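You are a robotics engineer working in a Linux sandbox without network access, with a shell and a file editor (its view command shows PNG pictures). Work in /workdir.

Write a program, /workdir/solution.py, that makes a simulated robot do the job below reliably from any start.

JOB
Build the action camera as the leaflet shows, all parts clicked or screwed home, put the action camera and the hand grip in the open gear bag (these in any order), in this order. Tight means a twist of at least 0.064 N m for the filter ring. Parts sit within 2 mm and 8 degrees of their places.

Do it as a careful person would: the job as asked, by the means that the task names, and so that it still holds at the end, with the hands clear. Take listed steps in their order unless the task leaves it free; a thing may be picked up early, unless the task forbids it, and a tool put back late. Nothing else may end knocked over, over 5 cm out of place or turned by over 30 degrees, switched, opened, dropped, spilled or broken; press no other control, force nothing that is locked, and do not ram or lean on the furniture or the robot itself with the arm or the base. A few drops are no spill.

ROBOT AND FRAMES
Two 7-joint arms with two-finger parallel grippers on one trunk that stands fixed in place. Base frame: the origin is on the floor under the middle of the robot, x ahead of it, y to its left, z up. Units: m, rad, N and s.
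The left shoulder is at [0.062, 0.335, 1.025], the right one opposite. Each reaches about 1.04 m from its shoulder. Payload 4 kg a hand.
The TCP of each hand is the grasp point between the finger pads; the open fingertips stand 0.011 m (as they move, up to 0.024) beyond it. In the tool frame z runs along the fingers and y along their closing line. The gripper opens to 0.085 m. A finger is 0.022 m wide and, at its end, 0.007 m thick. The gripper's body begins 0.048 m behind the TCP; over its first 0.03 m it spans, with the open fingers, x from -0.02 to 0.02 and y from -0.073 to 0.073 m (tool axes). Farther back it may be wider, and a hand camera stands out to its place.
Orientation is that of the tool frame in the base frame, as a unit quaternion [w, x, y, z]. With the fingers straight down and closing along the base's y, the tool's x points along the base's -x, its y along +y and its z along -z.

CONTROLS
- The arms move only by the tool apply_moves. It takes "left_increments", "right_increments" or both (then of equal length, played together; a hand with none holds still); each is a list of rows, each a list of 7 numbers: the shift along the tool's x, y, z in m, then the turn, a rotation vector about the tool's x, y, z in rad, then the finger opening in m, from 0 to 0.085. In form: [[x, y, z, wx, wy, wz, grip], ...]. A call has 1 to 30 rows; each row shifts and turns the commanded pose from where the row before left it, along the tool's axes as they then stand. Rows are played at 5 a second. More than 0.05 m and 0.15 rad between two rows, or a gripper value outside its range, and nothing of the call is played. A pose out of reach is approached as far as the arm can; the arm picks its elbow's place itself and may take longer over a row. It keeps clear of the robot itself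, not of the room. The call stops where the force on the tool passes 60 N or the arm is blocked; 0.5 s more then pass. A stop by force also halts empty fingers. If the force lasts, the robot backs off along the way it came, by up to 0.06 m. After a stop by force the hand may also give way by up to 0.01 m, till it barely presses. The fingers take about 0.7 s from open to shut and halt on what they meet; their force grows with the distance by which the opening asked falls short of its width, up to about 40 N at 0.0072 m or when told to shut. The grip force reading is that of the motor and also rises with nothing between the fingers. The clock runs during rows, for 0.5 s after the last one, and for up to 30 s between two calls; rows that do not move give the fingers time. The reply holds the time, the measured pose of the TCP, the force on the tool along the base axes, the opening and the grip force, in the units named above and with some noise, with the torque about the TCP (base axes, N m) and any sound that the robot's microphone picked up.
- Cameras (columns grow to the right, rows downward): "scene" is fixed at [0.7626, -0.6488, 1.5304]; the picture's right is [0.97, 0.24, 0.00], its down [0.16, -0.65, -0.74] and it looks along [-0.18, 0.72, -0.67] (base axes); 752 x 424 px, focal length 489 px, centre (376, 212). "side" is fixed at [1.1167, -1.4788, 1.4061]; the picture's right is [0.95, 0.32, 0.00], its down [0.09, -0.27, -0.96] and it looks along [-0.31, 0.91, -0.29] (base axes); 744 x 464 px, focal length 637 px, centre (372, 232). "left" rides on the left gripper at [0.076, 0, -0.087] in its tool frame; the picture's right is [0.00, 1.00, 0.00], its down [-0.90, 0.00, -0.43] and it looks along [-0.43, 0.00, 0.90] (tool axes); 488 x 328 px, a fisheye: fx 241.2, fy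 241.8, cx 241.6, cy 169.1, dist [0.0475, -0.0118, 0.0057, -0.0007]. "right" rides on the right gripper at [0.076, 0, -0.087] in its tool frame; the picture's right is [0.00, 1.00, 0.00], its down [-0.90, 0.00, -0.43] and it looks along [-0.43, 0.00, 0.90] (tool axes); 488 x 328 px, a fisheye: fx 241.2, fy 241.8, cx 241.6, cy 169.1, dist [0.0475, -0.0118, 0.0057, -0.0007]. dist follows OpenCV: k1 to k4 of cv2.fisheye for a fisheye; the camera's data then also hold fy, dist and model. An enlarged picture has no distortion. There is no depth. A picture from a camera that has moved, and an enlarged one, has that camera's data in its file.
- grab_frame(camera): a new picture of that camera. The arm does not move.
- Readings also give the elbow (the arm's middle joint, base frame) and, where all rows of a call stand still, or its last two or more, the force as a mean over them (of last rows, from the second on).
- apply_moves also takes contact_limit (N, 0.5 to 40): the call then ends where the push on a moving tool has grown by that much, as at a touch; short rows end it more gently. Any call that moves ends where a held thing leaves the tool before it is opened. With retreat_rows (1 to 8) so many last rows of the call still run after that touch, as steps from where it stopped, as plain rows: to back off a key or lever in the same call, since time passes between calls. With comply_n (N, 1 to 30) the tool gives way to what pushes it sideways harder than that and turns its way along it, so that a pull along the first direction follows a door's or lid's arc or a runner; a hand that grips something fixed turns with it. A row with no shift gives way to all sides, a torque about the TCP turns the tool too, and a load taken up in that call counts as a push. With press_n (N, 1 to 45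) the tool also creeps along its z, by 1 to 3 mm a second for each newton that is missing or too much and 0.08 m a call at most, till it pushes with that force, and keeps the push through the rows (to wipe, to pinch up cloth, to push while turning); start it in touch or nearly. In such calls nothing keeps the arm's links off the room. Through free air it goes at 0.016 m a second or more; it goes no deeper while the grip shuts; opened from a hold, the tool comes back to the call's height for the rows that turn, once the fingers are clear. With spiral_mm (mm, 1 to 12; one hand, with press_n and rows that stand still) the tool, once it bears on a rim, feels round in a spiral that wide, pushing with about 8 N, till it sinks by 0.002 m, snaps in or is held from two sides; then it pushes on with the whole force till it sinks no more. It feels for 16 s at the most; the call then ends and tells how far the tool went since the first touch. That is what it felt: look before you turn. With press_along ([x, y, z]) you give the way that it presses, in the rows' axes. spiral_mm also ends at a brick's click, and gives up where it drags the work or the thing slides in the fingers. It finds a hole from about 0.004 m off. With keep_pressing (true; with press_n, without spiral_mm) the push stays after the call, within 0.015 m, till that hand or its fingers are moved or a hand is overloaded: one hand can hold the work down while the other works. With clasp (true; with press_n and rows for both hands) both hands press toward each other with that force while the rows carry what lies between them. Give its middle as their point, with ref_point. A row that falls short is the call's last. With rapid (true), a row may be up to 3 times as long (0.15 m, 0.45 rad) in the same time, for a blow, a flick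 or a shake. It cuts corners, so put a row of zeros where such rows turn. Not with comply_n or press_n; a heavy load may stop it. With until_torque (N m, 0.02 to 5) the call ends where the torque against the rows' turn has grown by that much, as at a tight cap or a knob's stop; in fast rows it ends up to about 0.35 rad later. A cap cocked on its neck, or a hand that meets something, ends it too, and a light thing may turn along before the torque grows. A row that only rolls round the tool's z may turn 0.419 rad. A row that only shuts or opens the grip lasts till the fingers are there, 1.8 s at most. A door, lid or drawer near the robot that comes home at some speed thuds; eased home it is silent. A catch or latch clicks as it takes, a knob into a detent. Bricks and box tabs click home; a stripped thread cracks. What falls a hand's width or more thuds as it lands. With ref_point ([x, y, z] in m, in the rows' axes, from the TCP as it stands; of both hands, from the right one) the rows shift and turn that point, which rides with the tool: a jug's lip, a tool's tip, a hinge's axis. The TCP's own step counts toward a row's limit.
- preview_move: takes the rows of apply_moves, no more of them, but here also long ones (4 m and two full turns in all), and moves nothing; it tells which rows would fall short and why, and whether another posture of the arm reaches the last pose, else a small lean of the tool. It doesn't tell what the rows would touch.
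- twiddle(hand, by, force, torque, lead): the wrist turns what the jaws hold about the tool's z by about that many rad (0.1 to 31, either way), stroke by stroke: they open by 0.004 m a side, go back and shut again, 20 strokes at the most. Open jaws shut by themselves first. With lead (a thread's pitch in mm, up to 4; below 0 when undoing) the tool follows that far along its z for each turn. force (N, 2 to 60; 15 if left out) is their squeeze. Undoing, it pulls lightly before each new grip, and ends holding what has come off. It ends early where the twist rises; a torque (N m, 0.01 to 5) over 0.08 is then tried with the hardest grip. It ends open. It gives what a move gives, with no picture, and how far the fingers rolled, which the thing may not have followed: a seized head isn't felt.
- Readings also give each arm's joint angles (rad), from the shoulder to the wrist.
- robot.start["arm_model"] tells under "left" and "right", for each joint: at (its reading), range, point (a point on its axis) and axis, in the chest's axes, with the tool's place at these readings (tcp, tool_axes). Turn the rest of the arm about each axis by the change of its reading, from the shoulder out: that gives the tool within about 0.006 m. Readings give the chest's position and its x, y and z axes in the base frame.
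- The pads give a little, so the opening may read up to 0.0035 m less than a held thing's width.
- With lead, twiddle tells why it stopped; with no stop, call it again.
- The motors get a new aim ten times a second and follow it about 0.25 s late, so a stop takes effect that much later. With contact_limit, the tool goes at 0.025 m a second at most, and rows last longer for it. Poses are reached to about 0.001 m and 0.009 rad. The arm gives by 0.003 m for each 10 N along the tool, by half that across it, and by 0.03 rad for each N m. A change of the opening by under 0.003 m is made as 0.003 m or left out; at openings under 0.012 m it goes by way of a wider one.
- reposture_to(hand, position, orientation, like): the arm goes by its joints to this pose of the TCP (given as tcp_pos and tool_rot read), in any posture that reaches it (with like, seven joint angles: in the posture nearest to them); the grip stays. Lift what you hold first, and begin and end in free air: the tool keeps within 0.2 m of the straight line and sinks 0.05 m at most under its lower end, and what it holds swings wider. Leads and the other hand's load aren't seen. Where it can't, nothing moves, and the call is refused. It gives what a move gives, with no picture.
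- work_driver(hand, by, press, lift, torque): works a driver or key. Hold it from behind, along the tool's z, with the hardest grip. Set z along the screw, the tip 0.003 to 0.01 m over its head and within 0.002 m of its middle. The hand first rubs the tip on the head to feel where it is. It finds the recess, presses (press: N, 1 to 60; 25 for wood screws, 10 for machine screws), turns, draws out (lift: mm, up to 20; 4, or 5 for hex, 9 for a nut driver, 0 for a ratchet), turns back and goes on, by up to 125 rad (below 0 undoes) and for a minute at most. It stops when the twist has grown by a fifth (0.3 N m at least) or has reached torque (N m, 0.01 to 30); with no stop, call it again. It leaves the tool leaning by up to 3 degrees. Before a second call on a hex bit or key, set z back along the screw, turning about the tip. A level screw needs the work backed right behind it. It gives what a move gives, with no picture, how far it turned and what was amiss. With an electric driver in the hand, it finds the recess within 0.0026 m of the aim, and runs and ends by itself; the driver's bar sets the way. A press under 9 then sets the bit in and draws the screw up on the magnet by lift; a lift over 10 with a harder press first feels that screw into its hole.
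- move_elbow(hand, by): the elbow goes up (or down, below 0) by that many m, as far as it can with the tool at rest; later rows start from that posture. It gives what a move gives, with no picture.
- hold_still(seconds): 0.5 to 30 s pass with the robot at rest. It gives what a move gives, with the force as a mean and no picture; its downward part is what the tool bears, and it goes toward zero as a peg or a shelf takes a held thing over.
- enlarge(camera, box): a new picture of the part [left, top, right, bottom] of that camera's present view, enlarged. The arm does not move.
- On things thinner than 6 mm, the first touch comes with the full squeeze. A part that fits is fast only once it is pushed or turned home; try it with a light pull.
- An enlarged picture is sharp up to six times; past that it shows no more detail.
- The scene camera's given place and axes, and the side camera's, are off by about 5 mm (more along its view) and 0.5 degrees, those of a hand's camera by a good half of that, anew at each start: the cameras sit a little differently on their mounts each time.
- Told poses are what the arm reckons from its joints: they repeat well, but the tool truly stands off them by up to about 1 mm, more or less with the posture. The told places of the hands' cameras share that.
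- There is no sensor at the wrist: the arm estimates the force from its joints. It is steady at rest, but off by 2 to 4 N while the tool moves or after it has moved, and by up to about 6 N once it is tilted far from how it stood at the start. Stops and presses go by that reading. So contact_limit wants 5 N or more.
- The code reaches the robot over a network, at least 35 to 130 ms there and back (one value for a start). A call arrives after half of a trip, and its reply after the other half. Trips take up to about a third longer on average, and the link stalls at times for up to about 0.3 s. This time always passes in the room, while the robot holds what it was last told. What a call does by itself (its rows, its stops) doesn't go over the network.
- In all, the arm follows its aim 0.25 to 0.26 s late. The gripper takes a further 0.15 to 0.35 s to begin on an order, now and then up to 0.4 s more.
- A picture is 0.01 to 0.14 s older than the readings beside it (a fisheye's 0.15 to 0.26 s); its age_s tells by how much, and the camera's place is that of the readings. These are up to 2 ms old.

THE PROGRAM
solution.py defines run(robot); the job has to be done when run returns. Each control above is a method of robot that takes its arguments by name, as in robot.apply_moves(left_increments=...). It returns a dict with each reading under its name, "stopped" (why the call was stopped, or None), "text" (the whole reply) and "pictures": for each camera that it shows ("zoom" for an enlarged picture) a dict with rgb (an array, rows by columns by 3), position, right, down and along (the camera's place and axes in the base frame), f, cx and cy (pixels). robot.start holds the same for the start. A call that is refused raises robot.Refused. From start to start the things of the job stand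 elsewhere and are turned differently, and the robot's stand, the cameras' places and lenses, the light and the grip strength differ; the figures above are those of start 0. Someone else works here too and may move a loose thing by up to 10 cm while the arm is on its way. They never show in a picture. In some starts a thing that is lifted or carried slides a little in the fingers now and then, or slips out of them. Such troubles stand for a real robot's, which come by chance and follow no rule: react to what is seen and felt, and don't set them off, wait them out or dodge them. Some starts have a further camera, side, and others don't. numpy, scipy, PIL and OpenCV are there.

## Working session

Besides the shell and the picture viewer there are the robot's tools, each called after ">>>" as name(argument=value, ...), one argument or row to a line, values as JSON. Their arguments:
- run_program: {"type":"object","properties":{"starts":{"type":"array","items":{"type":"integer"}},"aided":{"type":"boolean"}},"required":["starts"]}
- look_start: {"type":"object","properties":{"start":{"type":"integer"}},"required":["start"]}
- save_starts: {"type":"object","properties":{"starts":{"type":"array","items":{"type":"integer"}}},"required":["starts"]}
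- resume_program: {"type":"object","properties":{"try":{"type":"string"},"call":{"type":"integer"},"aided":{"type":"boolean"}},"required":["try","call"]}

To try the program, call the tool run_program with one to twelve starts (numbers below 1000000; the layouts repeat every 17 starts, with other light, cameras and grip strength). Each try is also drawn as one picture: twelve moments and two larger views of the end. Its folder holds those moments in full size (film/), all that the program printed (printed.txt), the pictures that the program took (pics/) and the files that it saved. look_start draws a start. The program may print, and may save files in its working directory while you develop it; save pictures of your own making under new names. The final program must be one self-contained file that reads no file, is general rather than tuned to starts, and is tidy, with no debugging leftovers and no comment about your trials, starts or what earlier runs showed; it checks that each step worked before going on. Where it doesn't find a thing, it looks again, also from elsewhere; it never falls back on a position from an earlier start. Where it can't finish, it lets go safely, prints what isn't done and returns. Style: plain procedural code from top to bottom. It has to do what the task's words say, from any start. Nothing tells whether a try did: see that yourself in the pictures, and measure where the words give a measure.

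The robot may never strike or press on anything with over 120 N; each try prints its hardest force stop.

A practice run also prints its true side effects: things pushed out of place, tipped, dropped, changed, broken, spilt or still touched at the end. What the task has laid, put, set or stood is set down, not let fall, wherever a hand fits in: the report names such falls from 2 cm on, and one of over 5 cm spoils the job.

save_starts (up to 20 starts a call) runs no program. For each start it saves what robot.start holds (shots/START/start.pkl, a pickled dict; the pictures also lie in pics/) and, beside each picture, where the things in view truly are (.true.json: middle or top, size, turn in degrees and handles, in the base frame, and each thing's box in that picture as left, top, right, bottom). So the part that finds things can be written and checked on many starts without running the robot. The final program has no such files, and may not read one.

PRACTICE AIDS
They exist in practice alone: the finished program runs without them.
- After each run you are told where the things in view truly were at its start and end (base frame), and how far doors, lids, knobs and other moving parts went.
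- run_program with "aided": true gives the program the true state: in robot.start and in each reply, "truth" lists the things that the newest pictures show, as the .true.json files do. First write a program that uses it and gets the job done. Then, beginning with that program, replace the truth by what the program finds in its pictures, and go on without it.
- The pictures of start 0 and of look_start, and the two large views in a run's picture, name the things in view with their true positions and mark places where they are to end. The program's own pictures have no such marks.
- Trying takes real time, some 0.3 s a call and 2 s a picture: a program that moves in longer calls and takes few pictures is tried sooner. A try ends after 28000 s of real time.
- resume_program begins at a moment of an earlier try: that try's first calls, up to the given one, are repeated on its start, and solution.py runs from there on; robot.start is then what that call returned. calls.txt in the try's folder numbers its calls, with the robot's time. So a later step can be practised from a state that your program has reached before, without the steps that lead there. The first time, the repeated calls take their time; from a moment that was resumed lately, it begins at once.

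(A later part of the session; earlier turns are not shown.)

```bash
cd /workdir; cat src/h_look.py
```

```text
# ---------------------------------------------------------------- looking

# The share of its edges that a thing shows at least where it has been found.
FOUND = 0.45


def told_camera(shot):
    pose = shift(shot["position"])
    pose[:3, :3] = Rotation.from_matrix(np.transpose([shot["right"], shot["down"], shot["along"]])).as_matrix()
    return pose


def photograph(target, radius):
    """An enlarged picture by the working hand of what lies within radius of the target."""
    hand = state["hand"]
    lens = state["robot"].start["pictures"][hand]
    ray = carry(inverse(tcp() @ MOUNT), target)
    angle = np.arccos(unit(ray)[2])
    middle = (lens["cx"], lens["cy"]) + lens["f"] * (angle + lens["dist"][0] * angle**3) * unit(ray[:2])
    half = int(np.clip(lens["f"] * radius / np.linalg.norm(ray), 41, 160))
    middle = np.clip(middle, half, np.subtract(lens["rgb"].shape[1::-1], half)).astype(int)
    shot = ask("enlarge", camera=hand, box=np.r_[middle - half, middle + half].tolist())["pictures"]["zoom"]
    image = cv2.GaussianBlur(shot["rgb"].astype(np.float32), (0, 0), 0.7) / state["tint"].get(hand, np.float32(1))
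    tool = shift(-state["offset"][hand]) @ told_camera(shot) @ inverse(MOUNT)
    blinds = moved(tool, fingers_shape(round(reading("gripper_width"), 4)))["solids"]
    return masked({"hand": hand, "tool": tool, "f": shot["f"], "centre": np.array([shot["cx"], shot["cy"]]) - 0.5,
                   "image": image, "blinds": blinds, "free": np.ones(image.shape[:2], bool)}, blinds, 1.5 * MM)


def past_load(picture):
    """The picture without what the hand holds."""
    if not state["held"]:
        return picture
    solids = moved(picture["tool"] @ state["grip"], state["shapes"][state["held"]])["solids"]
    return masked(dict(picture, blinds=picture["blinds"] + solids), solids, 1.5 * MM)


def viewpoint(hand, target, distance, lean, roll=0.0, slant=0.24):
    """The tool pose from which the camera sees the target at this distance, slanted from the fingers' line."""
    x, y, _ = target - SHOULDER[hand]
    eye = MOUNT[:3, 3] + distance * np.array([-np.sin(slant), 0, np.cos(slant)])
    return shift(target) @ turn(0, 0, np.arctan2(y, x)) @ turn(0, -lean, 0) @ fingers_down(np.pi + roll) @ shift(-eye)


def solids_but(*names):
    return [solid for name in state["at"] if name not in names for solid in placed(name)["solids"]]


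def look_at(name, distance, radius, slant=0.24, across=None):
    """A picture of a thing from a pose with a clear view of it; with across, from that direction or its opposite."""
    shape = placed(name)
    target, points = middle_of(shape), thinned(shape["edges"], 60)[:, :3]
    others, heights = solids_but(name, "board"), grown(relief(), 0.016)
    options = []
    for hand in [state["hand"]] if state["held"] else HANDS:
        for lean in np.arange(0, 0.8, 0.15):
            for roll in np.arange(-2.1, 2.2, 0.7):
                tool = viewpoint(hand, target, distance, lean, roll, slant)
                tool = raised(tool, max(0.02 - headroom(tool, hand_points(OPEN), heights), 0))
                eye = carry(tool, MOUNT[:3, 3])
                cost = strain(hand, tool) + 0.5 * (hand != state["hand"]) + 10 * hidden(points, eye, others).mean()
                options.append((cost - (0 if across is None else 8 * abs(across @ unit(eye - target))), hand, tool))
    cost, hand, tool = min(options, key=lambda option: option[0])
    if cost == np.inf:
        raise Mishap(f"the {name} is out of sight")
    use(hand)
    travel(tool)
    return past_load(photograph(target, radius))


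def tint_of(images):
    """The colour in which a camera shows the board's mat, which is the coolest of what is bright and wide."""
    colours = np.vstack([image.reshape(-1, 3)[::7] for image in images]) + 8
    colours = colours[(colours[:, 1] > np.percentile(colours[:, 1], 55)) & (colours.max(1) < 255)]
    coolness = colours[:, 2] / colours[:, 0]
    low, high = np.percentile(coolness, (70, 90))
    tint = colours[(coolness > low) & (coolness < high)].mean(0) - 8
    return np.float32(tint / tint[1])


def overview(aside):
    """Pictures that together show the whole work place, from viewpoints that are moved outward by aside."""
    pictures = []
    for hand in sorted(HANDS, key=lambda hand: hand != state["hand"]):
        use(hand)
        side, far = (1, 0.22) if hand == "left" else (-1, 0.13)
        for x, y, distance, lean in ((0.42, 0.13, 0.4, 0.24), (0.68 - abs(aside), far, 0.43, 0.55)):
            target = np.array([x, side * (y + aside), 0.76])
            travel(viewpoint(hand, target, distance, lean, 8 * side * aside), OPEN)
            pictures.append(photograph(target, 0.54 * distance))
        if hand not in state["tint"]:
            state["tint"][hand] = tint_of([picture["image"] for picture in pictures[-2:]])
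            for picture in pictures[-2:]:
                picture["image"] /= state["tint"][hand]
    return pictures


def same_way_up(name, pose, known):
    """Where the way up of a part was found by feel, it is kept, since the part looks the same from both ends."""
    return overturned(name, pose) if name in state["felt"] and pose[:3, 2] @ known[:3, 2] < -0.7 else pose


def draw_map(pictures, names):
    """Puts the furniture and these loose things on the map; what isn't clearly seen stays where it was last known."""
    for name in FURNITURE:
        board = [] if name == "board" else placed("board")["solids"]
        pose, score = find_furniture(name, [masked(picture, board, 2 * MM) for picture in pictures])
        if score > 0.12:
            state["at"][name] = pose
        elif name not in state["at"]:
            raise Mishap(f"the {name} isn't to be seen")
        if name != "board":
            pictures = [masked(picture, placed(name)["solids"], 2 * MM) for picture in pictures]
    for name in names:
        pose, score = find_part(name, pictures)
        if score > (0.25 if name in state["at"] else 0.12):
            state["at"][name] = same_way_up(name, pose, state["at"].get(name, pose))
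        if score > 0.25:
            pictures = [masked(picture, placed(name)["solids"], MM) for picture in pictures]


def calibrate():
    """Finds how the working hand's camera truly sits, from the finger pads at several openings."""
    hand, sights = state["hand"], []
    spots = carry(state["at"]["board"], np.c_[square(0.2, 0.05) * (1, 0), np.full(81, 9 * MM)])
    spot = min(spots, key=lambda spot: abs(np.linalg.norm(spot - SHOULDER[hand]) - 0.6))
    travel(within_reach(viewpoint(hand, spot, 0.29, 0, slant=0.6)))
    for opening in (0.012, 0.035, 0.06, OPEN):
        set_fingers(opening)
        ask("hold_still", seconds=0.8)
        picture = photograph(tcp()[:3, 3], max(opening / 2 + 0.022, 0.03))
        sights.append((pads_shape(reading("gripper_width")),
                       colourless(dict(picture, tool=np.eye(4), blinds=[], free=np.ones_like(picture["free"])))))
    pads, picture = sights[1]
    starts = np.array([shift(MOUNT[:3, :3] @ (x, y, z) * MM) for x, y in square(7.5, 1.5) for z in (-5, 0, 5)])
    mount = inverse(search(pads, starts, [picture], MM, np.array([2, 2, 4, 10, 10, 10]) * MM)[0]) @ MOUNT
    prior = np.diag(1 / np.repeat([0.004, 0.006], 3) ** 2)
    for blur in (3, 2, 2, 1.5, 1.5, 1, 1, 1, 1):
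        state["mount"][hand], lever, off = mount, -adjoint(mount), inverse(MOUNT) @ mount
        normals, pulls, _ = zip(*[edge_terms(shape, np.eye(4), sight, blur) for shape, sight in sights])
        mount = mount @ motion(np.linalg.solve(lever.T @ sum(normals) @ lever + prior,
                                               lever.T @ sum(pulls) - prior @ np.r_[off[:3, 3], rotvec_of(off)]))


def survey(aside):
    """Maps all that lies about."""
    pictures = overview(aside)
    for hand in sorted(set(HANDS) - set(state["calibrated"]), key=lambda hand: hand != state["hand"]):
        if not state["calibrated"]:
            draw_map(pictures, ["hand grip"])
        use(hand)
        calibrate()
        state["calibrated"].append(hand)
    draw_map(pictures, [name for name in LOOSE if name not in (*state["fitted"], *state["packed"])])


def radius_of(name):
    return np.ptp(state["shapes"][name]["edges"][:, :3], axis=0).max() / 2


def sighting(name, picture, reach=4 * MM, sure=None):
    """The pose of a thing that is mapped to within reach, or as sure as given, and the share of its edges that show."""
    shape, pose = state["shapes"][name], state["at"][name]
    level = abs(pose[2, :3]).max() > 0.999
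    up, tilt = (pose[2, :3].round(), 0.003) if level else (pose[2, :3], 0.05)
    spin = 0.001 if name in ROUND and up[2] == 1 else 0.1
    doubt = np.array([sure, sure, sure, tilt, tilt, sure / 0.05] if sure else [2 * MM, 2 * MM, MM, tilt, tilt, spin])
    if not sure:
        drop = pose[2, 3] - ground()[cells_of(pose[:3, 3])]
        drop = drop if level and up[2] == 1 and abs(drop) < 3 * MM else 0
        starts = np.array([shift(x, y, -drop) @ pose for x, y in square(reach, 2 * MM)])
        pose = search(shape, starts, [picture], 1.5 * MM, doubt * (1, 1, 1, 1, 1, 2), 6)[0]
    pose = nudged(pose[None], np.r_[0, 0, 0, swing(pose[:3, :3] @ up, UP)][None], middle_of(shape))[0]
    return refine(shape, pose, picture, doubt, solids_but(name, "board"))


def measure(name, picture, reach=4 * MM, sure=None):
    """Corrects the place of a thing; tells whether it shows there."""
    pose, share = sighting(name, picture, reach, sure)
    if share >= FOUND:
        state["at"][name] = pose
    return share >= FOUND


def measure_grip(picture):
    """Corrects where the held thing sits in the fingers; tells whether it shows there."""
    shape, known = own_shape(state["held"]), state["grip"]
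    fingers = fingers_shape(round(reading("gripper_width"), 4))
    picture = colourless(dict(picture, tool=np.eye(4), blinds=fingers["solids"]))
    # A card that is held by its faces shows only its edge, which doesn't tell how it has swung.
    swing_limit, pivot = 0.45 * (state["width"] > 0.01), shift(0, 0, fingertip(state["width"]) - 5 * MM)
    pitches = np.arange(-swing_limit, swing_limit + 0.01, 0.05)
    steps = np.array([(x, 0, z, 0, pitch, 0) for x, z in square(9 * MM, 3 * MM) for pitch in pitches[::3]])
    starts = nudged(np.tile(known, (len(steps), 1, 1)), steps, middle_of(shape))
    slid = search(shape, starts, [picture], 2 * MM, np.array([4 * MM, 0.5 * MM, 4 * MM, 0, swing_limit / 2, 0]), 6)[0]
    fits = []
    for guess in (known, slid, *[pivot @ turn(0, pitch, 0) @ inverse(pivot) @ known for pitch in pitches]):
        pose, share = refine(shape, guess, picture, np.array([1.5 * MM, 0.3 * MM, 0.7 * MM, 0.004, 0.02, 0.004]))
        fits.append((np.trace(edge_terms(shape, pose, picture, 1)[0][:3, :3]), share, pose))
    # That it has slid or swung is believed only where this explains clearly more of the picture.
    better = [fit for fit in fits if fit[0] > 1.25 * fits[0][0] and fit[1] > fits[0][1] + 0.1]
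    _, share, pose = max(better, key=lambda fit: fit[0], default=fits[0])
    if share >= 0.3:
        state["grip"] = pose
    return share >= 0.3


def resting_pose(name, picture):
    """How a thing lies flat near its mapped place, and the share of its edges that show."""
    shape, floor = state["shapes"][name], ground()
    places = middle_of(placed(name))[:2] + square(9 * MM, 3 * MM)
    starts = np.vstack([spread(name, rest, places, floor, 0.2) for rest in rests(name)])
    pose = search(shape, starts, [picture], 2 * MM, FLAT * 0.3, 8)[0]
    doubt = np.array([2 * MM, 2 * MM, 0.5 * MM, 0.003, 0.003, 0.1])
    return refine(shape, pose, picture, doubt, solids_but(name, "board"))


def tumbled_pose(name, pictures):
    """How a thing lies near its mapped place, be it askew, on top of something or sunk into it."""
    shape, tolerance = state["shapes"][name], max(radius_of(name) / 4.5, 2.5 * MM)
    centred = shift(-middle_of(shape))
    spins = [turn(0, 0, yaw) @ turn(rotvec_of(rest)) for rest in rests(name) for yaw in np.arange(0, 6.2, 0.3)]
    spins += [turn(spin) for spin in Rotation.random(150 if name in ROUND else 600, 0).as_rotvec()]
    places = middle_of(placed(name))[:2] + square(0.015, 1.3 * tolerance)
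    starts, heights, floor = [], relief(name), ground()[cells_of(places)]
    for spin in spins:
        points = carry(spin @ centred, thinned(shape["edges"], 80)[:, :3])
        low = floor - points[:, 2].min()
        high = (heights[cells_of(places[:, None] + points[:, :2])] - points[:, 2]).max(1)
        spots = np.vstack([np.c_[places, high], np.c_[places, low + 2 * MM][high > low + 5 * MM]])
        starts.append(np.tile(spin @ centred, (len(spots), 1, 1)))
        starts[-1][:, :3, 3] += spots
    return search(shape, with_mapped(name, np.vstack(starts)), pictures, tolerance, np.repeat([0.012, 0.6], 3), 24)[0]


def in_its_colours(name, pose, picture):
    if name == "filter ring" and abs(pose[2, 2]) < 0.9:
        # Its side mirrors what is around.
        return True
    paint, view = thinned(state["shapes"][name]["paint"], 200), inverse(camera_of(picture)) @ pose
    agreement, seen = paint_agreement(paint, view[None], inverse(view)[None, :3, 3], picture)
    return (agreement * seen).sum() > 0.1 * seen.sum()


def locate(name):
    """Finds from close by how a thing lies; where it isn't in its place, looks for it round about."""
    if name not in state["at"]:
        state["missed"][name] = []
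        raise Mishap(f"the {name} isn't to be seen")
    for _ in range(2):
        known, radius = state["at"][name], radius_of(name) + 0.022
        pictures = [look_at(name, 0.21, radius)]
        pose, share = resting_pose(name, pictures[0])
        upright = min(pose[2, 2], known[2, 2]) > 0.99 and state["shapes"][name] is not LOOSE_CARD
        if share < 0.7 or not upright or not in_its_colours(name, pose, pictures[0]):
            # How a thing leans, and which end of a lying one is its top, shows only from the sides.
            across = unit(np.cross(UP, pose[:3, 2] + 0.1 * pose[:3, 0]))
            pictures += [look_at(name, 0.19, radius, 0.55, way) for way in (across, np.cross(UP, across))]
            state["at"][name] = tumbled_pose(name, pictures)
            poses, shares = zip(*[sighting(name, picture, 2 * MM) for picture in pictures])
            pose, share = poses[np.argmax(shares)], np.mean(shares)
        if share >= FOUND and any(in_its_colours(name, pose, picture) for picture in pictures):
            state["at"][name], state["missed"][name] = same_way_up(name, pose, known), []
            return
        state["at"][name] = known
        state["missed"][name].append(known)
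        picture = masked(look_at(name, 0.32, 0.17), solids_but(name, "board", "body"), MM)
        pose, score = find_part(name, [picture])
        if score < 0.03:
            break
        state["at"][name] = same_way_up(name, pose, known)
    del state["at"][name]
    raise Mishap(f"the {name} isn't where it was seen")
```

```bash
cd /workdir; cat src/i_plan.py src/j_handle.py
```

```text
# ---------------------------------------------------------------- planning a move
# A goal is a cost and a pose for the thing; a grasp is the tool's pose in the thing's frame.

# In mm: a thing's widths, first the one by which it is fitted; the height of the spot that is gripped,
# and how far the fingertips pass that spot.
GRIPS = {"body": ((47.9, 73.8), 7, 4), "memory card": ((2.0,), 17, 4), "battery": ((40.4, 15), 16, 3),
         "lens module": ((40.8, 36), 16, 3), "front cover": ((47.9, 73.8), 8, 4), "filter ring": ((28.8,), 5, 1.5),
         "lens cap": ((35.4,), 5, 2), "shutter cap": ((13.7,), 5, 2.5), "hand grip": ((33.6,), 88, 8)}
PITCHES = (0, 0.15, 0.3, 0.45, 0.6, 0.8, 1.0, np.pi / 2, 2.15, 2.35, 2.55)


def grasps(name, square_on):
    """The cost, width and pose of each grasp; with square_on, only those with which a part can be fitted."""
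    widths, height, depth = GRIPS[name]
    if name == "body" and "front cover" in state["fitted"]:
        height = 26
    count = 12 if name in ROUND else 2 if square_on else 2 * len(widths)
    for k in range(count):
        second = k % len(widths) if count == 4 else 0
        yaw = 2 * np.pi * k / count + (np.pi / 2 if name == "memory card" else 0)
        for pitch in {sign * pitch for pitch in PITCHES[:1 if square_on else None] for sign in (1, -1)}:
            # A slanted finger reaches lower with its corner.
            width, past = widths[second] * MM, (depth - 3 * abs(np.sin(2 * pitch))) * MM
            cost = 0.6 * min(abs(pitch), 0.5) + 0.3 * second
            spot = shift(0, 0, height * MM) @ turn(0, 0, yaw) @ turn(0, pitch, 0)
            grasp = spot @ fingers_down(0) @ shift(0, 0, past - fingertip(width))
            yield cost, width, grasp
            if name == "body" and abs(pitch) in (0.8, 1.0):
                yield cost + 0.3, width, raised(grasp, 3.5 * MM)
            if name == "memory card" and 0 < abs(pitch) <= 1.0:
                yield cost + 3, width, overturned(name, np.eye(4)) @ grasp
            if name == "battery" and abs(pitch) > 0.9:
                yield cost + 2, width, grasp @ shift(0, 0, -6 * MM)
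            if name == "shutter cap" and abs(pitch) == 0.8:
                yield cost - 0.1, width, raised(grasp, -2 * MM)
            if name in ROUND and abs(pitch) > 2:
                yield cost + 0.5, width, raised(grasp, -3 * MM)
            if name == "hand grip" and abs(pitch) == np.pi / 2:
                yield from ((cost + 1, width, raised(grasp, drop)) for drop in (-0.038, -0.074))
    if name == "memory card" and not square_on:
        yield from card_pinches()


def card_pinches():
    """The grasps of a card that lies on its face: by two edges, with the pads' lower corners, as yet 3 mm too high."""
    for k, width in enumerate((32 * MM, 24 * MM) * 2):
        for side, (cost, pitch), yaw in product((0, np.pi), ((1, 0.8), (2, 0.6), (4, 1.0)), (0, np.pi)):
            corner = shift(0, 0, 12 * MM) @ turn(0, 0, side) @ turn(k * np.pi / 2, 0, 0) @ shift(6.8 * MM, 0, 7 * MM)
            grasp = corner @ turn(0, pitch, 0) @ shift(6.1 * MM, 0, fingertip(width) - 4.9 * MM) @ fingers_down(yaw)
            yield cost + 2 * (k % 2), width, grasp


def opening_for(width):
    return round(min(width + 11 * MM, OPEN), 4)


def maps_without(*names):
    heights = relief(*names)
    return [grown(heights, margin * MM) for margin in (10, 6, 2)]


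def effort(hand, tool, width, maps):
    """The cost of having the hand there: for its strain, and for each margin that it doesn't keep."""
    cost = max(strain(hand, tool), strain(hand, raised(tool, 0.04)))
    if cost == np.inf:
        return cost
    points = hand_points(width, opening_for(width))
    for heights, penalty in zip(maps, (0.4, 0.8, np.inf)):
        if headroom(tool, points, heights) > MM:
            break
        cost += penalty
    return cost


def choose(name, goals, square_on=False, without=None):
    """The best hand, width, grasp and goal for moving a thing, or None."""
    pose, maps = state["at"][name], maps_without(name, without)
    picks = [(cost + 0.2 * (hand != state["hand"]) + effort(hand, pose @ grasp, width, maps), hand, width, grasp)
             for hand in HANDS for cost, width, grasp in grasps(name, square_on)]
    least, best = np.inf, None
    for pick_cost, hand, width, grasp in sorted(picks, key=lambda pick: pick[0]):
        for goal_cost, goal in sorted(goals, key=lambda goal: goal[0]):
            if pick_cost + goal_cost >= least:
                break
            cost = pick_cost + goal_cost + effort(hand, goal @ grasp, width, maps)
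            if cost < least:
                least, best = cost, (hand, width, grasp, goal)
    return best


def spot_costs(name, without=None):
    """Cell by cell, how bad a place it is for setting the thing down."""
    heights, floor = relief(name, without), ground()
    radius = 1.2 * radius_of(name) if name != "hand grip" else 0.018
    level = room(~table_top() | (cv2.morphologyEx(floor, cv2.MORPH_GRADIENT, np.ones((3, 3))) > MM)) - radius
    clear = room((heights > floor + MM) | (floor > TABLE + 0.02)) - radius
    from_tall = room(heights > TABLE + 0.07)
    spans = np.array([np.linalg.norm(GRID - SHOULDER[hand][:2], axis=2) for hand in HANDS])
    reach = ((spans - 0.6).clip(0) + 4 * (0.38 - spans).clip(0)).sum(0)
    cost = 40 * (0.025 - level).clip(0) + 40 * (0.035 - clear).clip(0) + 30 * (0.11 - from_tall).clip(0) + 8 * reach
    cost += 20 * (0.09 - clear).clip(0) if name == "hand grip" else 0.7 * (floor < TABLE + MM)
    return np.where((level > 5 * MM) & (clear > 8 * MM), cost, np.inf)


def upright_spots(name):
    """Goals for standing a thing on a free and level spot."""
    floor, here = ground(), held_pose() if state["held"] else state["at"][name]
    away, goals = np.linalg.norm(GRID - here[:2, 3], axis=2), []
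    costs = spot_costs(name) + 2 * away
    if name != "body" and not state["held"] and here[2, 2] > 0.999:
        costs[away < 0.03] = np.inf
    while len(goals) < 8 * 12 and costs.min() < np.inf:
        cell = np.unravel_index(costs.argmin(), costs.shape)
        for yaw in np.arange(12) * np.pi / 6:
            goal = shift(*GRID[cell], floor[cell]) @ turn(0, 0, yaw)
            # The cover fits one way round only, and the wrist can't always make the half turn.
            askew = 1 - goal[:3, 0] @ state["at"].get("body", goal)[:3, 0] if name == "front cover" else 0
            goals.append((costs[cell] + askew, goal))
        costs[np.linalg.norm(GRID - GRID[cell], axis=2) < 0.04] = np.inf
    return goals


def free_spots(name, without=None):
    """Goals for setting a thing aside: upright if it can be, else lying such that it can be stood up next.
    The card seldom stands by itself, and goes back into its holder."""
    spots, maps, points = upright_spots(name), maps_without(name, without), points_of(state["shapes"][name])
    if name == "memory card":
        goals = [(0, goal) for goal in twins(name, raised(state["at"]["holder"], 3 * MM))]
    else:
        goals = spots + [(cost + 5, raised(goal, 4 * MM)) for cost, goal in spots]
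    if (held_pose() if state["held"] else state["at"][name])[2, 2] > 0.9:
        return goals
    righting = [(cost, hand, width, grasp) for hand in HANDS for cost, width, grasp in grasps(name, False)
                if -0.85 < grasp[2, 2] < -0.5
                and any(effort(hand, goal @ grasp, width, maps) < np.inf for _, goal in goals)]
    for (spot_cost, spot), rest in product(spots, rests(name)[1:]):
        if headroom(spot @ rest, points, maps[0]) > -2 * MM:
            costs = [cost + effort(hand, spot @ rest @ grasp, width, maps) for cost, hand, width, grasp in righting]
            goals += [(spot_cost + 10 + min([*costs, 20]), goal) for goal in twins(name, spot @ rest)]
    return goals + [(cost + 25, goal) for cost, goal in spots if name == "memory card"]


def neighbours(name, spared):
    """The loose things that may be moved out of this one's way, the nearest first."""
    others = set(LOOSE) & set(state["at"]) - {name, "memory card", *spared, *state["packed"]}
    return sorted(others, key=lambda other: distance_between(name, other))


def distance_between(name, other):
    return cKDTree(points_of(placed(other))).query(points_of(placed(name)))[0].min()


# ---------------------------------------------------------------- picking up and setting down

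def way_out(tool):
    """The direction in which the open fingers leave a thing: as near to upward as their faces allow."""
    return unit(UP - tool[2, 1] * tool[:3, 1])


def backed_off(tool, distance):
    return shift(distance * way_out(tool)) @ tool


def inspect(name):
    return measure(name, photograph(middle_of(placed(name)), radius_of(name) + 0.014))


def pick(name, hand, width, grasp):
    """Takes the thing up; returns False, with nothing touched, if the last look doesn't show it."""
    use(hand)
    travel(backed_off(state["at"][name] @ grasp, 0.035), opening_for(width))
    if not inspect(name):
        return False
    tool = state["at"][name] @ grasp
    straight(backed_off(tool, 0.028))
    if straight(backed_off(tool, 3 * MM), 5 * MM, contact_limit=8):
        raise Mishap(f"the fingers met something on the way to the {name}")
    settle(tool)
    if name == "memory card" and width > 0.02:
        set_fingers(width + 6 * MM)
        straight(raised(tool, -8 * MM), MM, contact_limit=5)
    set_fingers(0)
    if abs(reading("gripper_width") - width) > min(3.5 * MM, width / 2):
        raise Mishap(f"the fingers missed the {name}")
    x, _, z = (inverse(tcp()) @ tool)[:3, 3]
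    state.update(held=name, width=width, grip=shift(x, 0, z) @ inverse(grasp))
    pose = state["at"].pop(name)
    if name == "memory card" and "holder" not in state["at"]:
        state["at"]["holder"], state["shapes"][name] = pose, LOOSE_CARD
    straight(raised(aim(), 0.016), 5 * MM)
    return True


def release():
    state["at"][state["held"]], state["held"] = held_pose(), None
    set_fingers(opening_for(state["width"]))
    straight(backed_off(aim(), 0.035), 0.01)


def look_at_load():
    name = state["held"]
    return photograph(carry(held_pose(), middle_of(state["shapes"][name])), radius_of(name) + 0.014)


def put_back(seat):
    """Lowers the card into its holder, feeling for the slot along the line in which the card may have slid."""
    straight(aim() @ shift(-0.015, 0, -0.015))
    picture = photograph((held_pose()[:3, 3] + middle_of(placed("holder"))) / 2, 0.046)
    measure_grip(picture)
    measure("holder", past_load(picture), reach=0)
    for sidestep in (0, 0, 1.2, -1.2, 2.4, -2.4, 3.6, -3.6, 4.8, -4.8):
        straight(raised(aim(), 7 * MM))
        measure_grip(look_at_load())
        tool = state["at"]["holder"] @ seat @ inverse(state["grip"])
        tool = shift(sidestep * MM * unit(np.cross(UP, tool[:3, 1]))) @ tool
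        settle(raised(tool, 10 * MM), 0.5 * MM)
        straight(tool, 2 * MM, contact_limit=5)
        if (held_pose() - state["at"]["holder"])[2, 3] < 6 * MM:
            return


def lower(goal, rise, slack):
    """Lowers the held thing till it bears, which has to be within slack of the goal."""
    measure_grip(look_at_load())
    tool = goal @ inverse(state["grip"])
    settle(within_reach(raised(tool, rise - 4 * MM)))
    idle = push()
    for allowed in (4 * MM, slack):
        if not straight(tool, 5 * MM, contact_limit=6):
            straight(raised(tool, -0.025), 2 * MM, contact_limit=6)
        if held_pose()[2, 3] < goal[2, 3] + allowed:
            return ease_off(idle)
        straight(raised(aim(), 5 * MM))
    raise Mishap(f"the {state['held']} met something on its way down")


def set_down(goal, rise=0.016, slack=9 * MM):
    name = state["held"]
    travel(within_reach(raised(goal, rise) @ inverse(state["grip"])))
    if name == "memory card" and np.linalg.norm((goal - state["at"]["holder"])[:3, 3]) < 5 * MM:
        put_back(inverse(state["at"]["holder"]) @ goal)
    else:
        lower(goal, rise, slack)
    release()
    if not inspect(name):
        locate(name)


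def in_body(name):
    x, y, _ = carry(inverse(state["at"]["body"]), middle_of(placed(name)))
    return abs(x) < 0.034 and abs(y) < 0.021


def tip_out(name):
    """Tips the body and jerks it back, so that the part falls out that lies too deep in it to be gripped."""
    tips = [turn(angle * axis) for angle in (1.6, 1.8) for axis in np.vstack([np.eye(3)[:2], -np.eye(3)[:2]])]
    points = points_of(SHAPES["body"])
    tips = [raised(tip, height - carry(tip, points)[:, 2].min()) for tip in tips for height in (0.008, 0.02)]
    del state["at"][name]
    spots = upright_spots("body")
    goals = [(cost + 40 * tip[2, 3] + 10 * tip[2, 2], spot @ tip) for cost, spot in spots for tip in tips]
    choice = choose("body", goals)
    if choice and pick("body", *choice[:3]):
        tool, mouth = choice[3] @ inverse(state["grip"]), carry(choice[3], 0.025 * UP)
        travel(tool)
        follow([shift(-0.03 * choice[3][:3, 2]) @ tool] * 3)
        state["at"][name] = shift(*mouth[:2], ground()[cells_of(mouth)])


def put_aside(name, spared=()):
    """Moves a thing to a free spot, after whatever is in the way of that."""
    for _ in range(3):
        locate(name)
        goals = free_spots(name)
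        choice = choose(name, goals)
        if not choice:
            if name == "memory card" and in_body(name):
                tip_out(name)
                raise Mishap(f"the {name} had fallen into the body")
            others = neighbours(name, spared)
            hindering = [other for other in others[:4] if choose(name, free_spots(name, other), without=other)]
            hindering += [other for other in others if distance_between(name, other) < 0.04]
            if not hindering:
                break
            put_aside(hindering[0], (name, *spared))
        elif pick(name, *choice[:3]):
            return set_down(choice[3])
    raise Mishap(f"the {name} can't be got at")


def fetch(name, goals_for, square_on=False):
    """Picks a thing up so that it can go to one of its goals, and returns that goal.
    Where there is no such way, the thing or what hinders it is first set down elsewhere."""
    for _ in range(5):
        locate(name)
        goals = goals_for(name)
        choice = choose(name, goals, square_on)
        if not choice:
            others = neighbours(name, ()) if state["at"][name][2, 2] > 0.7 else []
            hindering = (other for other in others if choose(name, goals, square_on, other))
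            put_aside(next(hindering, name if "holder" in state["at"] else "body"), (name,))
        elif pick(name, *choice[:3]):
            return choice[3]
    raise Mishap(f"the {name} can't be got at")
```

```bash
cd /workdir; cat src/k_build.py src/l_job.py
```

```text
# ---------------------------------------------------------------- building

# The leaflet's order. For each part, in mm from the body's foot: its place along the body, its height when home,
# the height from which on it has to be in line, and that below which it has found its way in.
SEATS = {"memory card": (SLOT_X, 4, 13.5, 8), "battery": (BATTERY_X, 4, 14, 8), "lens module": (LENS_X, 4, 14, 12.5),
         "front cover": (0, 14, 28.5, 20), "filter ring": (LENS_X, 31.2, 40.5, 37), "lens cap": (LENS_X, 35, 41.5, 39),
         "shutter cap": (POST_X, 32, 36.5, 35.5)}
SLIDING = ("memory card", "battery")
# For the parts that snap in, in mm: the height of the face that is pressed, and the opening of the fingers on it.
SNAPS = {"lens module": (24, 26), "front cover": (17, 30), "lens cap": (10, 0), "shutter cap": (9, 0)}
# Where to aim, along the tool's x and y in mm, as long as a part bears on a rim.
SIDESTEPS = ((0, 0), (0, 0), (0, 0.4), (0, -0.4), (0.5, 0), (-0.5, 0), (0, 0),
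             (0.4, 0.6), (-0.4, -0.6), (-0.4, 0.6), (0.4, -0.6))


def seats(name):
    x, z = SEATS[name][:2]
    return [(0, seat) for seat in twins(name, state["at"]["body"] @ shift(x * MM, 0, z * MM))]


def place_body(part):
    """Sees to it that the body stands level, with room about it for taking the part, where both arms work well."""
    for slack in (2.5 if state["fitted"] else 0.8, 2.5, np.inf):
        body, costs = state["at"]["body"], -grown(-spot_costs("body", part), 8 * MM)
        if body[2, 2] > 0.999 and costs[cells_of(body[:3, 3])] <= costs.min() + slack:
            return
        put_aside("body")


def height_in_body():
    return (inverse(state["at"]["body"]) @ held_pose())[2, 3] / MM


def tool_for(seat, height, x=0, y=0):
    """The tool pose that holds the part over its seat at this height, and aside along the tool's x and y, all in mm."""
    pose = state["at"]["body"] @ raised(seat, height * MM - seat[2, 3])
    return pose @ inverse(state["grip"]) @ shift(x * MM, y * MM, 0)


def press(*forces):
    """Presses along the fingers with one force after the other, till something snaps."""
    for force in forces:
        if not state["snapped"]:
            follow([aim()] * 6, press_n=force)


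def measure_both(radius, reach=4 * MM, sure=None):
    """Corrects the places of the held part and of the body; tells whether the body shows."""
    picture = photograph((held_pose()[:3, 3] + middle_of(placed("body"))) / 2, radius)
    if not measure_grip(picture):
        raise Mishap(f"the {state['held']} isn't to be seen in the fingers")
    picture = past_load(picture)
    if (sure and measure("body", picture, sure=sure)) or measure("body", picture, reach):
        return True
    # From close by, little shows of the body but the parts in it, and those have play.
    return sure and sighting("body", picture, sure=sure)[1] > 0.3


def hover(name, seat):
    """Brings the held part near its seat, with the body in view, and measures both."""
    for _ in range(3):
        if strain(state["hand"], tool_for(seat, 56)) == np.inf:
            break
        travel(tool_for(seat, 56, -radius_of(name) / MM - 15))
        if measure_both(radius_of(name) / 2 + 0.05, 8 * MM):
            return
        locate("body")
    raise Mishap("the body isn't where it was seen")


def hook_cover(side):
    """Lowers one long wall of the cover beside the parts, draws the body along by it, and levels the cover over them."""
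    wall = shift(0, side * 21.1 * MM, 0)
    steps = ((-0.8, 1.6, 31, 0.12), (-0.8, 1.6, 25.5, 0.12), (-0.8, -1, 25.5, 0.12),
             (-0.8, -2, 25.5, 0), (0, -1.5, 25.5, 0))
    walls_at = [shift(x * MM, side * y * MM, z * MM) @ wall @ turn(-side * tilt, 0, 0) for x, y, z, tilt in steps]
    tools = [state["at"]["body"] @ pose @ inverse(state["grip"] @ wall) for pose in walls_at]
    settle(tools[0])
    path = [pose for a, b in zip(tools, tools[1:]) for pose in between(state["hand"], a, b, 2 * MM, 0.025)]
    if follow(path, contact_limit=8):
        return False
    state["at"]["body"] = state["at"]["body"] @ shift(0, -side * 1.5 * MM, 0)
    return True


def insert(name, seat):
    """Lines the held part up with its seat, given in the body's frame, pushes it in and lets it go."""
    _, home, entry, inside_at = SEATS[name]
    hover(name, seat)
    straight(tool_for(seat, 56))
    if straight(tool_for(seat, entry + 4), 5 * MM, contact_limit=8):
        raise Mishap(f"the {name} met something on its way down")
    state["snapped"] = False
    for attempt, sidestep in enumerate(SIDESTEPS[:6 if name in ROUND else None]):
        if not measure_both(0.046, sure=0.5 * MM):
            raise Mishap("the body isn't where it was seen")
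        idle = push()
        if name != "front cover":
            settle(tool_for(seat, entry + 2, *sidestep), (0.35 if name == "memory card" else 0.6) * MM)
        if name != "front cover" or hook_cover((-1) ** attempt):
            straight(tool_for(seat, home - 3, *sidestep), 2 * MM, contact_limit=6)
            press(10)
        if height_in_body() < inside_at:
            if name in SNAPS:
                press(18)
            ease_off(idle)
            return release()
        ease_off(idle)
        straight(raised(aim(), (entry + 4 - height_in_body()) * MM), 5 * MM)
        settle(tool_for(seat, entry + 4))
    if name in ROUND:
        # It looks much the same from both ends, and must be upside down.
        recover()
        state["at"][name] = overturned(name, state["at"][name])
        state["felt"].append(name)
    raise Mishap(f"the {name} doesn't go in")


def over_seat(name, opening, tips, roll=None):
    """The tool pose with its tips so many mm above the fitted part's foot, at the least strain or at this roll."""
    seat = state["at"]["body"] @ state["fitted"][name]
    place = shift(*seat[:2, 3], seat[2, 3] + tips * MM + fingertip(opening))
    if roll is not None:
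        x, y, _ = place[:3, 3] - SHOULDER[state["hand"]]
        return place @ fingers_down(np.arctan2(y, x) + np.pi + roll)
    yaws = np.arctan2(seat[1, 0], seat[0, 0]) + np.arange(0, 2 * np.pi, np.pi / 6 if name in ROUND else np.pi)
    return min((place @ fingers_down(yaw) for yaw in yaws), key=lambda tool: strain(state["hand"], tool))


def dress_body(name, gap):
    """Lets the body's shape show the part last put in, so many mm above its home."""
    part = moved(raised(state["fitted"][name], gap * MM), SHAPES[name])
    state["shapes"]["body"] = exposed(joined(state["bare"], part, overlap=0))


def gap_of(name):
    """How many mm the part last put in stands above its home; where it isn't there, it counts as loose again."""
    picture, seat, bare = photograph(middle_of(placed("body")), 0.052), state["fitted"][name], state["bare"]
    # The body is sought with the part at home, and without all that the part may hide wherever it stands.
    swept = [solid for gap in (0, 7) for solid in moved(raised(seat, gap * MM), SHAPES[name])["solids"]]
    state["shapes"]["body"] = exposed(dict(bare, solids=bare["solids"] + swept))
    sightings = [sighting("body", picture, 8 * MM)]
    dress_body(name, 0)
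    body, share = max(*sightings, sighting("body", picture, 8 * MM), key=lambda fit: fit[1])
    if share < FOUND:
        raise Mishap("the body isn't where it was seen")
    state["at"]["body"], seat = body, body @ seat
    doubt = np.array([0.4 * MM, 0.4 * MM, 2 * MM, 0.01, 0.01, 0.01])
    # The card has play in its slot.
    leans = np.linspace(-0.1, 0.1, 5) if name == "memory card" else [0]
    fits = [refine(SHAPES[name], raised(seat, gap * MM) @ turn(0, lean, 0), picture, doubt, moved(body, bare)["solids"])
            for gap in np.arange(0, 9, 1.5) for lean in leans]
    pose, share = max(fits, key=lambda fit: fit[1] - 0.02 * abs(fit[0] - seat)[2, 3] / MM)
    gap = (pose - seat)[2, 3] / MM
    if share < FOUND or (name in SLIDING and gap > 1.8):
        del state["fitted"][name]
        state["shapes"]["body"], state["at"][name] = bare, seat
        raise Mishap(f"the {name} isn't in its place")
    dress_body(name, max(gap, 0))
    return gap


def snap_home(name):
    """Presses the part down with the fingertips till it has snapped in."""
    face, opening = SNAPS[name][0], SNAPS[name][1] * MM
    for attempt in range(4):
        gap = gap_of(name)
        if gap < (1.2 if state["snapped"] else 0.6 if attempt else -np.inf):
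            return
        state["snapped"] = False
        travel(over_seat(name, opening, face + gap + 16), opening)
        straight(over_seat(name, opening, face - 4), 3 * MM, contact_limit=6)
        press(18, 26, 33, 39, 45)
        state["opening"] = opening_for(GRIPS[name][0][0] * MM)
        straight(raised(aim(), 0.04), 0.01)
    raise Mishap(f"the {name} doesn't snap in")


def body_turn(picture, most):
    """How far the body has turned clockwise about the lens, up to most; its place is corrected."""
    before, shape = state["at"]["body"], state["shapes"]["body"]
    lens = shift(LENS_X * MM, 0, 0)
    starts = np.array([shift(x, y, 0) @ before @ lens @ turn(0, 0, -angle) @ inverse(lens)
                       for angle in np.arange(-0.1, most + 0.1, 0.05) for x, y in square(4 * MM, 2 * MM)])
    state["at"]["body"] = search(shape, starts, [picture], 2 * MM, FLAT * 0.1, 6)[0]
    if not measure("body", picture, 2 * MM):
        raise Mishap("the body isn't where it was seen")
    return -rotvec_of(inverse(before) @ state["at"]["body"])[2]


def twist(name, strokes):
    """Grips the ring anew and turns it stroke by stroke; tells whether it held against that.
    The hand presses meanwhile, so that it takes well over the twist asked for to turn the body along,
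    or to make the fingers slide round and down the ring."""
    width, roll = GRIPS[name][0][0] * MM, sum(strokes) / 2
    travel(over_seat(name, width, 35, roll), opening_for(width))
    gap_of(name)
    tool = over_seat(name, width, 5.5, roll)
    straight(raised(tool, 0.02))
    if straight(raised(tool, 3 * MM), 5 * MM, contact_limit=8):
        raise Mishap(f"the fingers met something on the way to the {name}")
    settle(tool)
    idle, state["snapped"] = push(), False
    set_fingers(0)
    if abs(reading("gripper_width") - width) > 3.5 * MM:
        raise Mishap(f"the fingers missed the {name}")
    press(15)
    height = tcp()[2, 3]
    for stroke in strokes:
        follow([aim() @ turn(0, 0, angle) for angle in np.linspace(0, stroke, 13)[1:]], press_n=15)
        turned = body_turn(photograph(middle_of(placed("body")), 0.055), stroke)
        resisted = turned > 0.15 or tcp()[2, 3] < height - 4.3 * MM
        if resisted:
            break
    ease_off(idle)
    set_fingers(opening_for(width))
    straight(raised(aim(), 0.03), 0.01)
    return resisted


def screw_home(name):
    """Screws the ring down. A short stroke proves it tight, since in that the fingertips can't yet rub on the cover."""
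    for _ in range(9):
        if twist(name, [1.7] * 3) and twist(name, [0.6]) and gap_of(name) < 1.2:
            return
    raise Mishap(f"the {name} doesn't screw down")


def count_in(name, seat):
    del state["at"][name]
    state["fitted"][name], state["bare"] = seat, state["shapes"]["body"]
    dress_body(name, 0)


def locate_with_body(name):
    """Finds the body, and first the part if that may hide it; a part that has fallen into its place is counted in."""
    if not {name, "body"} <= set(state["at"]) or distance_between(name, "body") > 0.015:
        return locate("body")
    locate(name)
    locate("body")
    _, home, _, inside_at = SEATS[name]
    for _, seat in seats(name):
        off = inverse(seat) @ state["at"][name]
        sunk = abs(off[2, 3]) < (1.8 if name in SLIDING else inside_at - home) * MM
        if sunk and np.linalg.norm(off[:2, 3]) < 2 * MM and off[2, 2] > 0.99 and (name in ROUND or off[0, 0] > 0.99):
            return count_in(name, inverse(state["at"]["body"]) @ seat)


def fit(name):
    """Puts a part in its place, unless it is there already, and makes it fast."""
    locate_with_body(name)
    if name in state["fitted"]:
        travel(over_seat(name, OPEN, 50), OPEN)
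    else:
        place_body(name)
        goal = fetch(name, seats, square_on=True)
        seat = inverse(state["at"]["body"]) @ goal
        insert(name, seat)
        count_in(name, seat)
    if name in SNAPS:
        snap_home(name)
    elif name == "filter ring":
        screw_home(name)
    else:
        gap_of(name)
    dress_body(name, 0)


# ---------------------------------------------------------------- packing

def locate_bag():
    picture = masked(look_at("bag", 0.36, 0.17), solids_but("bag", *state["packed"]), 2 * MM)
    known = state["at"]["bag"]
    starts = spread("bag", np.eye(4), known[:2, 3] + square(0.12, 0.015), np.full(GRID.shape[:2], TABLE), 0.15)
    pose, score = search(SHAPES["bag"], starts, [picture], 0.008, FLAT * 0.3, finest=0.6 * MM)
    if score < 0.05:
        raise Mishap("the bag isn't where it was seen")
    state["at"].update({name: shift((pose - known)[:3, 3]) @ state["at"][name] for name in state["packed"]}, bag=pose)


def bag_spots(name):
    """Goals on the bag's floor: for the camera across its middle, for the hand grip beside that."""
    bag, heights = state["at"]["bag"], grown(relief(name), 6 * MM)
    if name == "body":
        places = product((-6, 0, 6), (-6, 0, 6), (0, 6, 12), (np.pi / 2, -np.pi / 2))
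    else:
        places = product((-52, -46, 46, 52), (-12, 0, 12), (0, 4, 8), [0])
    goals = [(0.25 * z + 0.02 * abs(y), bag @ shift(x * MM, y * MM, (z + 1) * MM) @ turn(0, 0, yaw))
             for x, y, z, yaw in places]
    return [(cost, goal) for cost, goal in goals if headroom(goal, points_of(state["shapes"][name]), heights) > -2 * MM]


def in_bag(name):
    points = carry(inverse(state["at"]["bag"]), points_of(placed(name)))
    return (abs(points) < (0.083, 0.058, 0.122)).all()


def pack(name):
    locate_bag()
    if name in state["at"] and in_bag(name):
        locate(name)
    if name not in state["at"] or not in_bag(name):
        set_down(fetch(name, bag_spots), 0.14)
        straight(within_reach(raised(aim(), 0.085)))
        straight(shift(-0.17 * backward()) @ aim())
    if not in_bag(name):
        raise Mishap(f"the {name} isn't in the bag")
    state["packed"].append(name)


# ---------------------------------------------------------------- the job

def recover():
    """Frees the hand and lifts it clear."""
    if state["held"]:
        straight(raised(aim(), 0.02))
        if not measure_grip(look_at_load()):
            # It hangs askew, and perhaps lower.
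            state["grip"] = shift(0, 0, 0.018) @ state["grip"]
        hand, maps, options = state["hand"], maps_without(), []
        for cost, goal in free_spots(state["held"]):
            tool = goal @ inverse(state["grip"])
            options.append((min(cost + effort(hand, tool, state["width"], maps), 50 + strain(hand, tool)), goal))
        cost, goal = min(options, key=lambda option: option[0], default=(np.inf, None))
        set_down(goal if cost < np.inf else lowered_load(), slack=np.inf)
    elif tcp()[2, 3] < TABLE + 0.2:
        set_fingers(min(reading("gripper_width") + 0.01, OPEN))
        straight(raised(aim(), 0.04))


def work(steps):
    """Takes the steps in their order, and returns those that are left."""
    mishaps, mapped = 0, False
    while steps and mishaps < 10:
        step, name = steps[0]
        try:
            if not mapped:
                recover()
                survey((0, 0, -0.08, 0.06)[mishaps % 4])
            step(name)
            steps, mishaps, mapped = steps[1:], 0, True
        except (Mishap, state["robot"].Refused) as mishap:
            print(f"{name}: {mishap}")
            mishaps, mapped = mishaps + 1, False
    return steps


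def withdraw():
    """Lets go of what is held, and takes the hand away."""
    for _ in range(3):
        try:
            recover()
            return park()
        except (Mishap, state["robot"].Refused) as mishap:
            print(mishap)


def run(robot):
    state.update(robot=robot, reading=robot.start, opening=OPEN, held=None, snapped=False, aim={}, offset={}, tint={},
                 mount={hand: MOUNT for hand in HANDS}, calibrated=[], at={}, missed={name: [] for name in LOOSE},
                 shapes=dict(SHAPES, **{"memory card": CARD_IN_HOLDER}), felt=[], fitted={}, packed=[])
    for hand in reversed(HANDS):
        state["hand"] = hand
        state["aim"][hand] = tcp()
        state["offset"][hand] = (told_camera(robot.start["pictures"][hand]) @ inverse(MOUNT) - tcp())[:3, 3]
    use("right")
    left = work([(fit, name) for name in SEATS] + [(pack, "body"), (pack, "hand grip")])
    withdraw()
    print("not done: " + ", ".join(f"{step.__name__} the {name}" for step, name in left) if left else "done")
```

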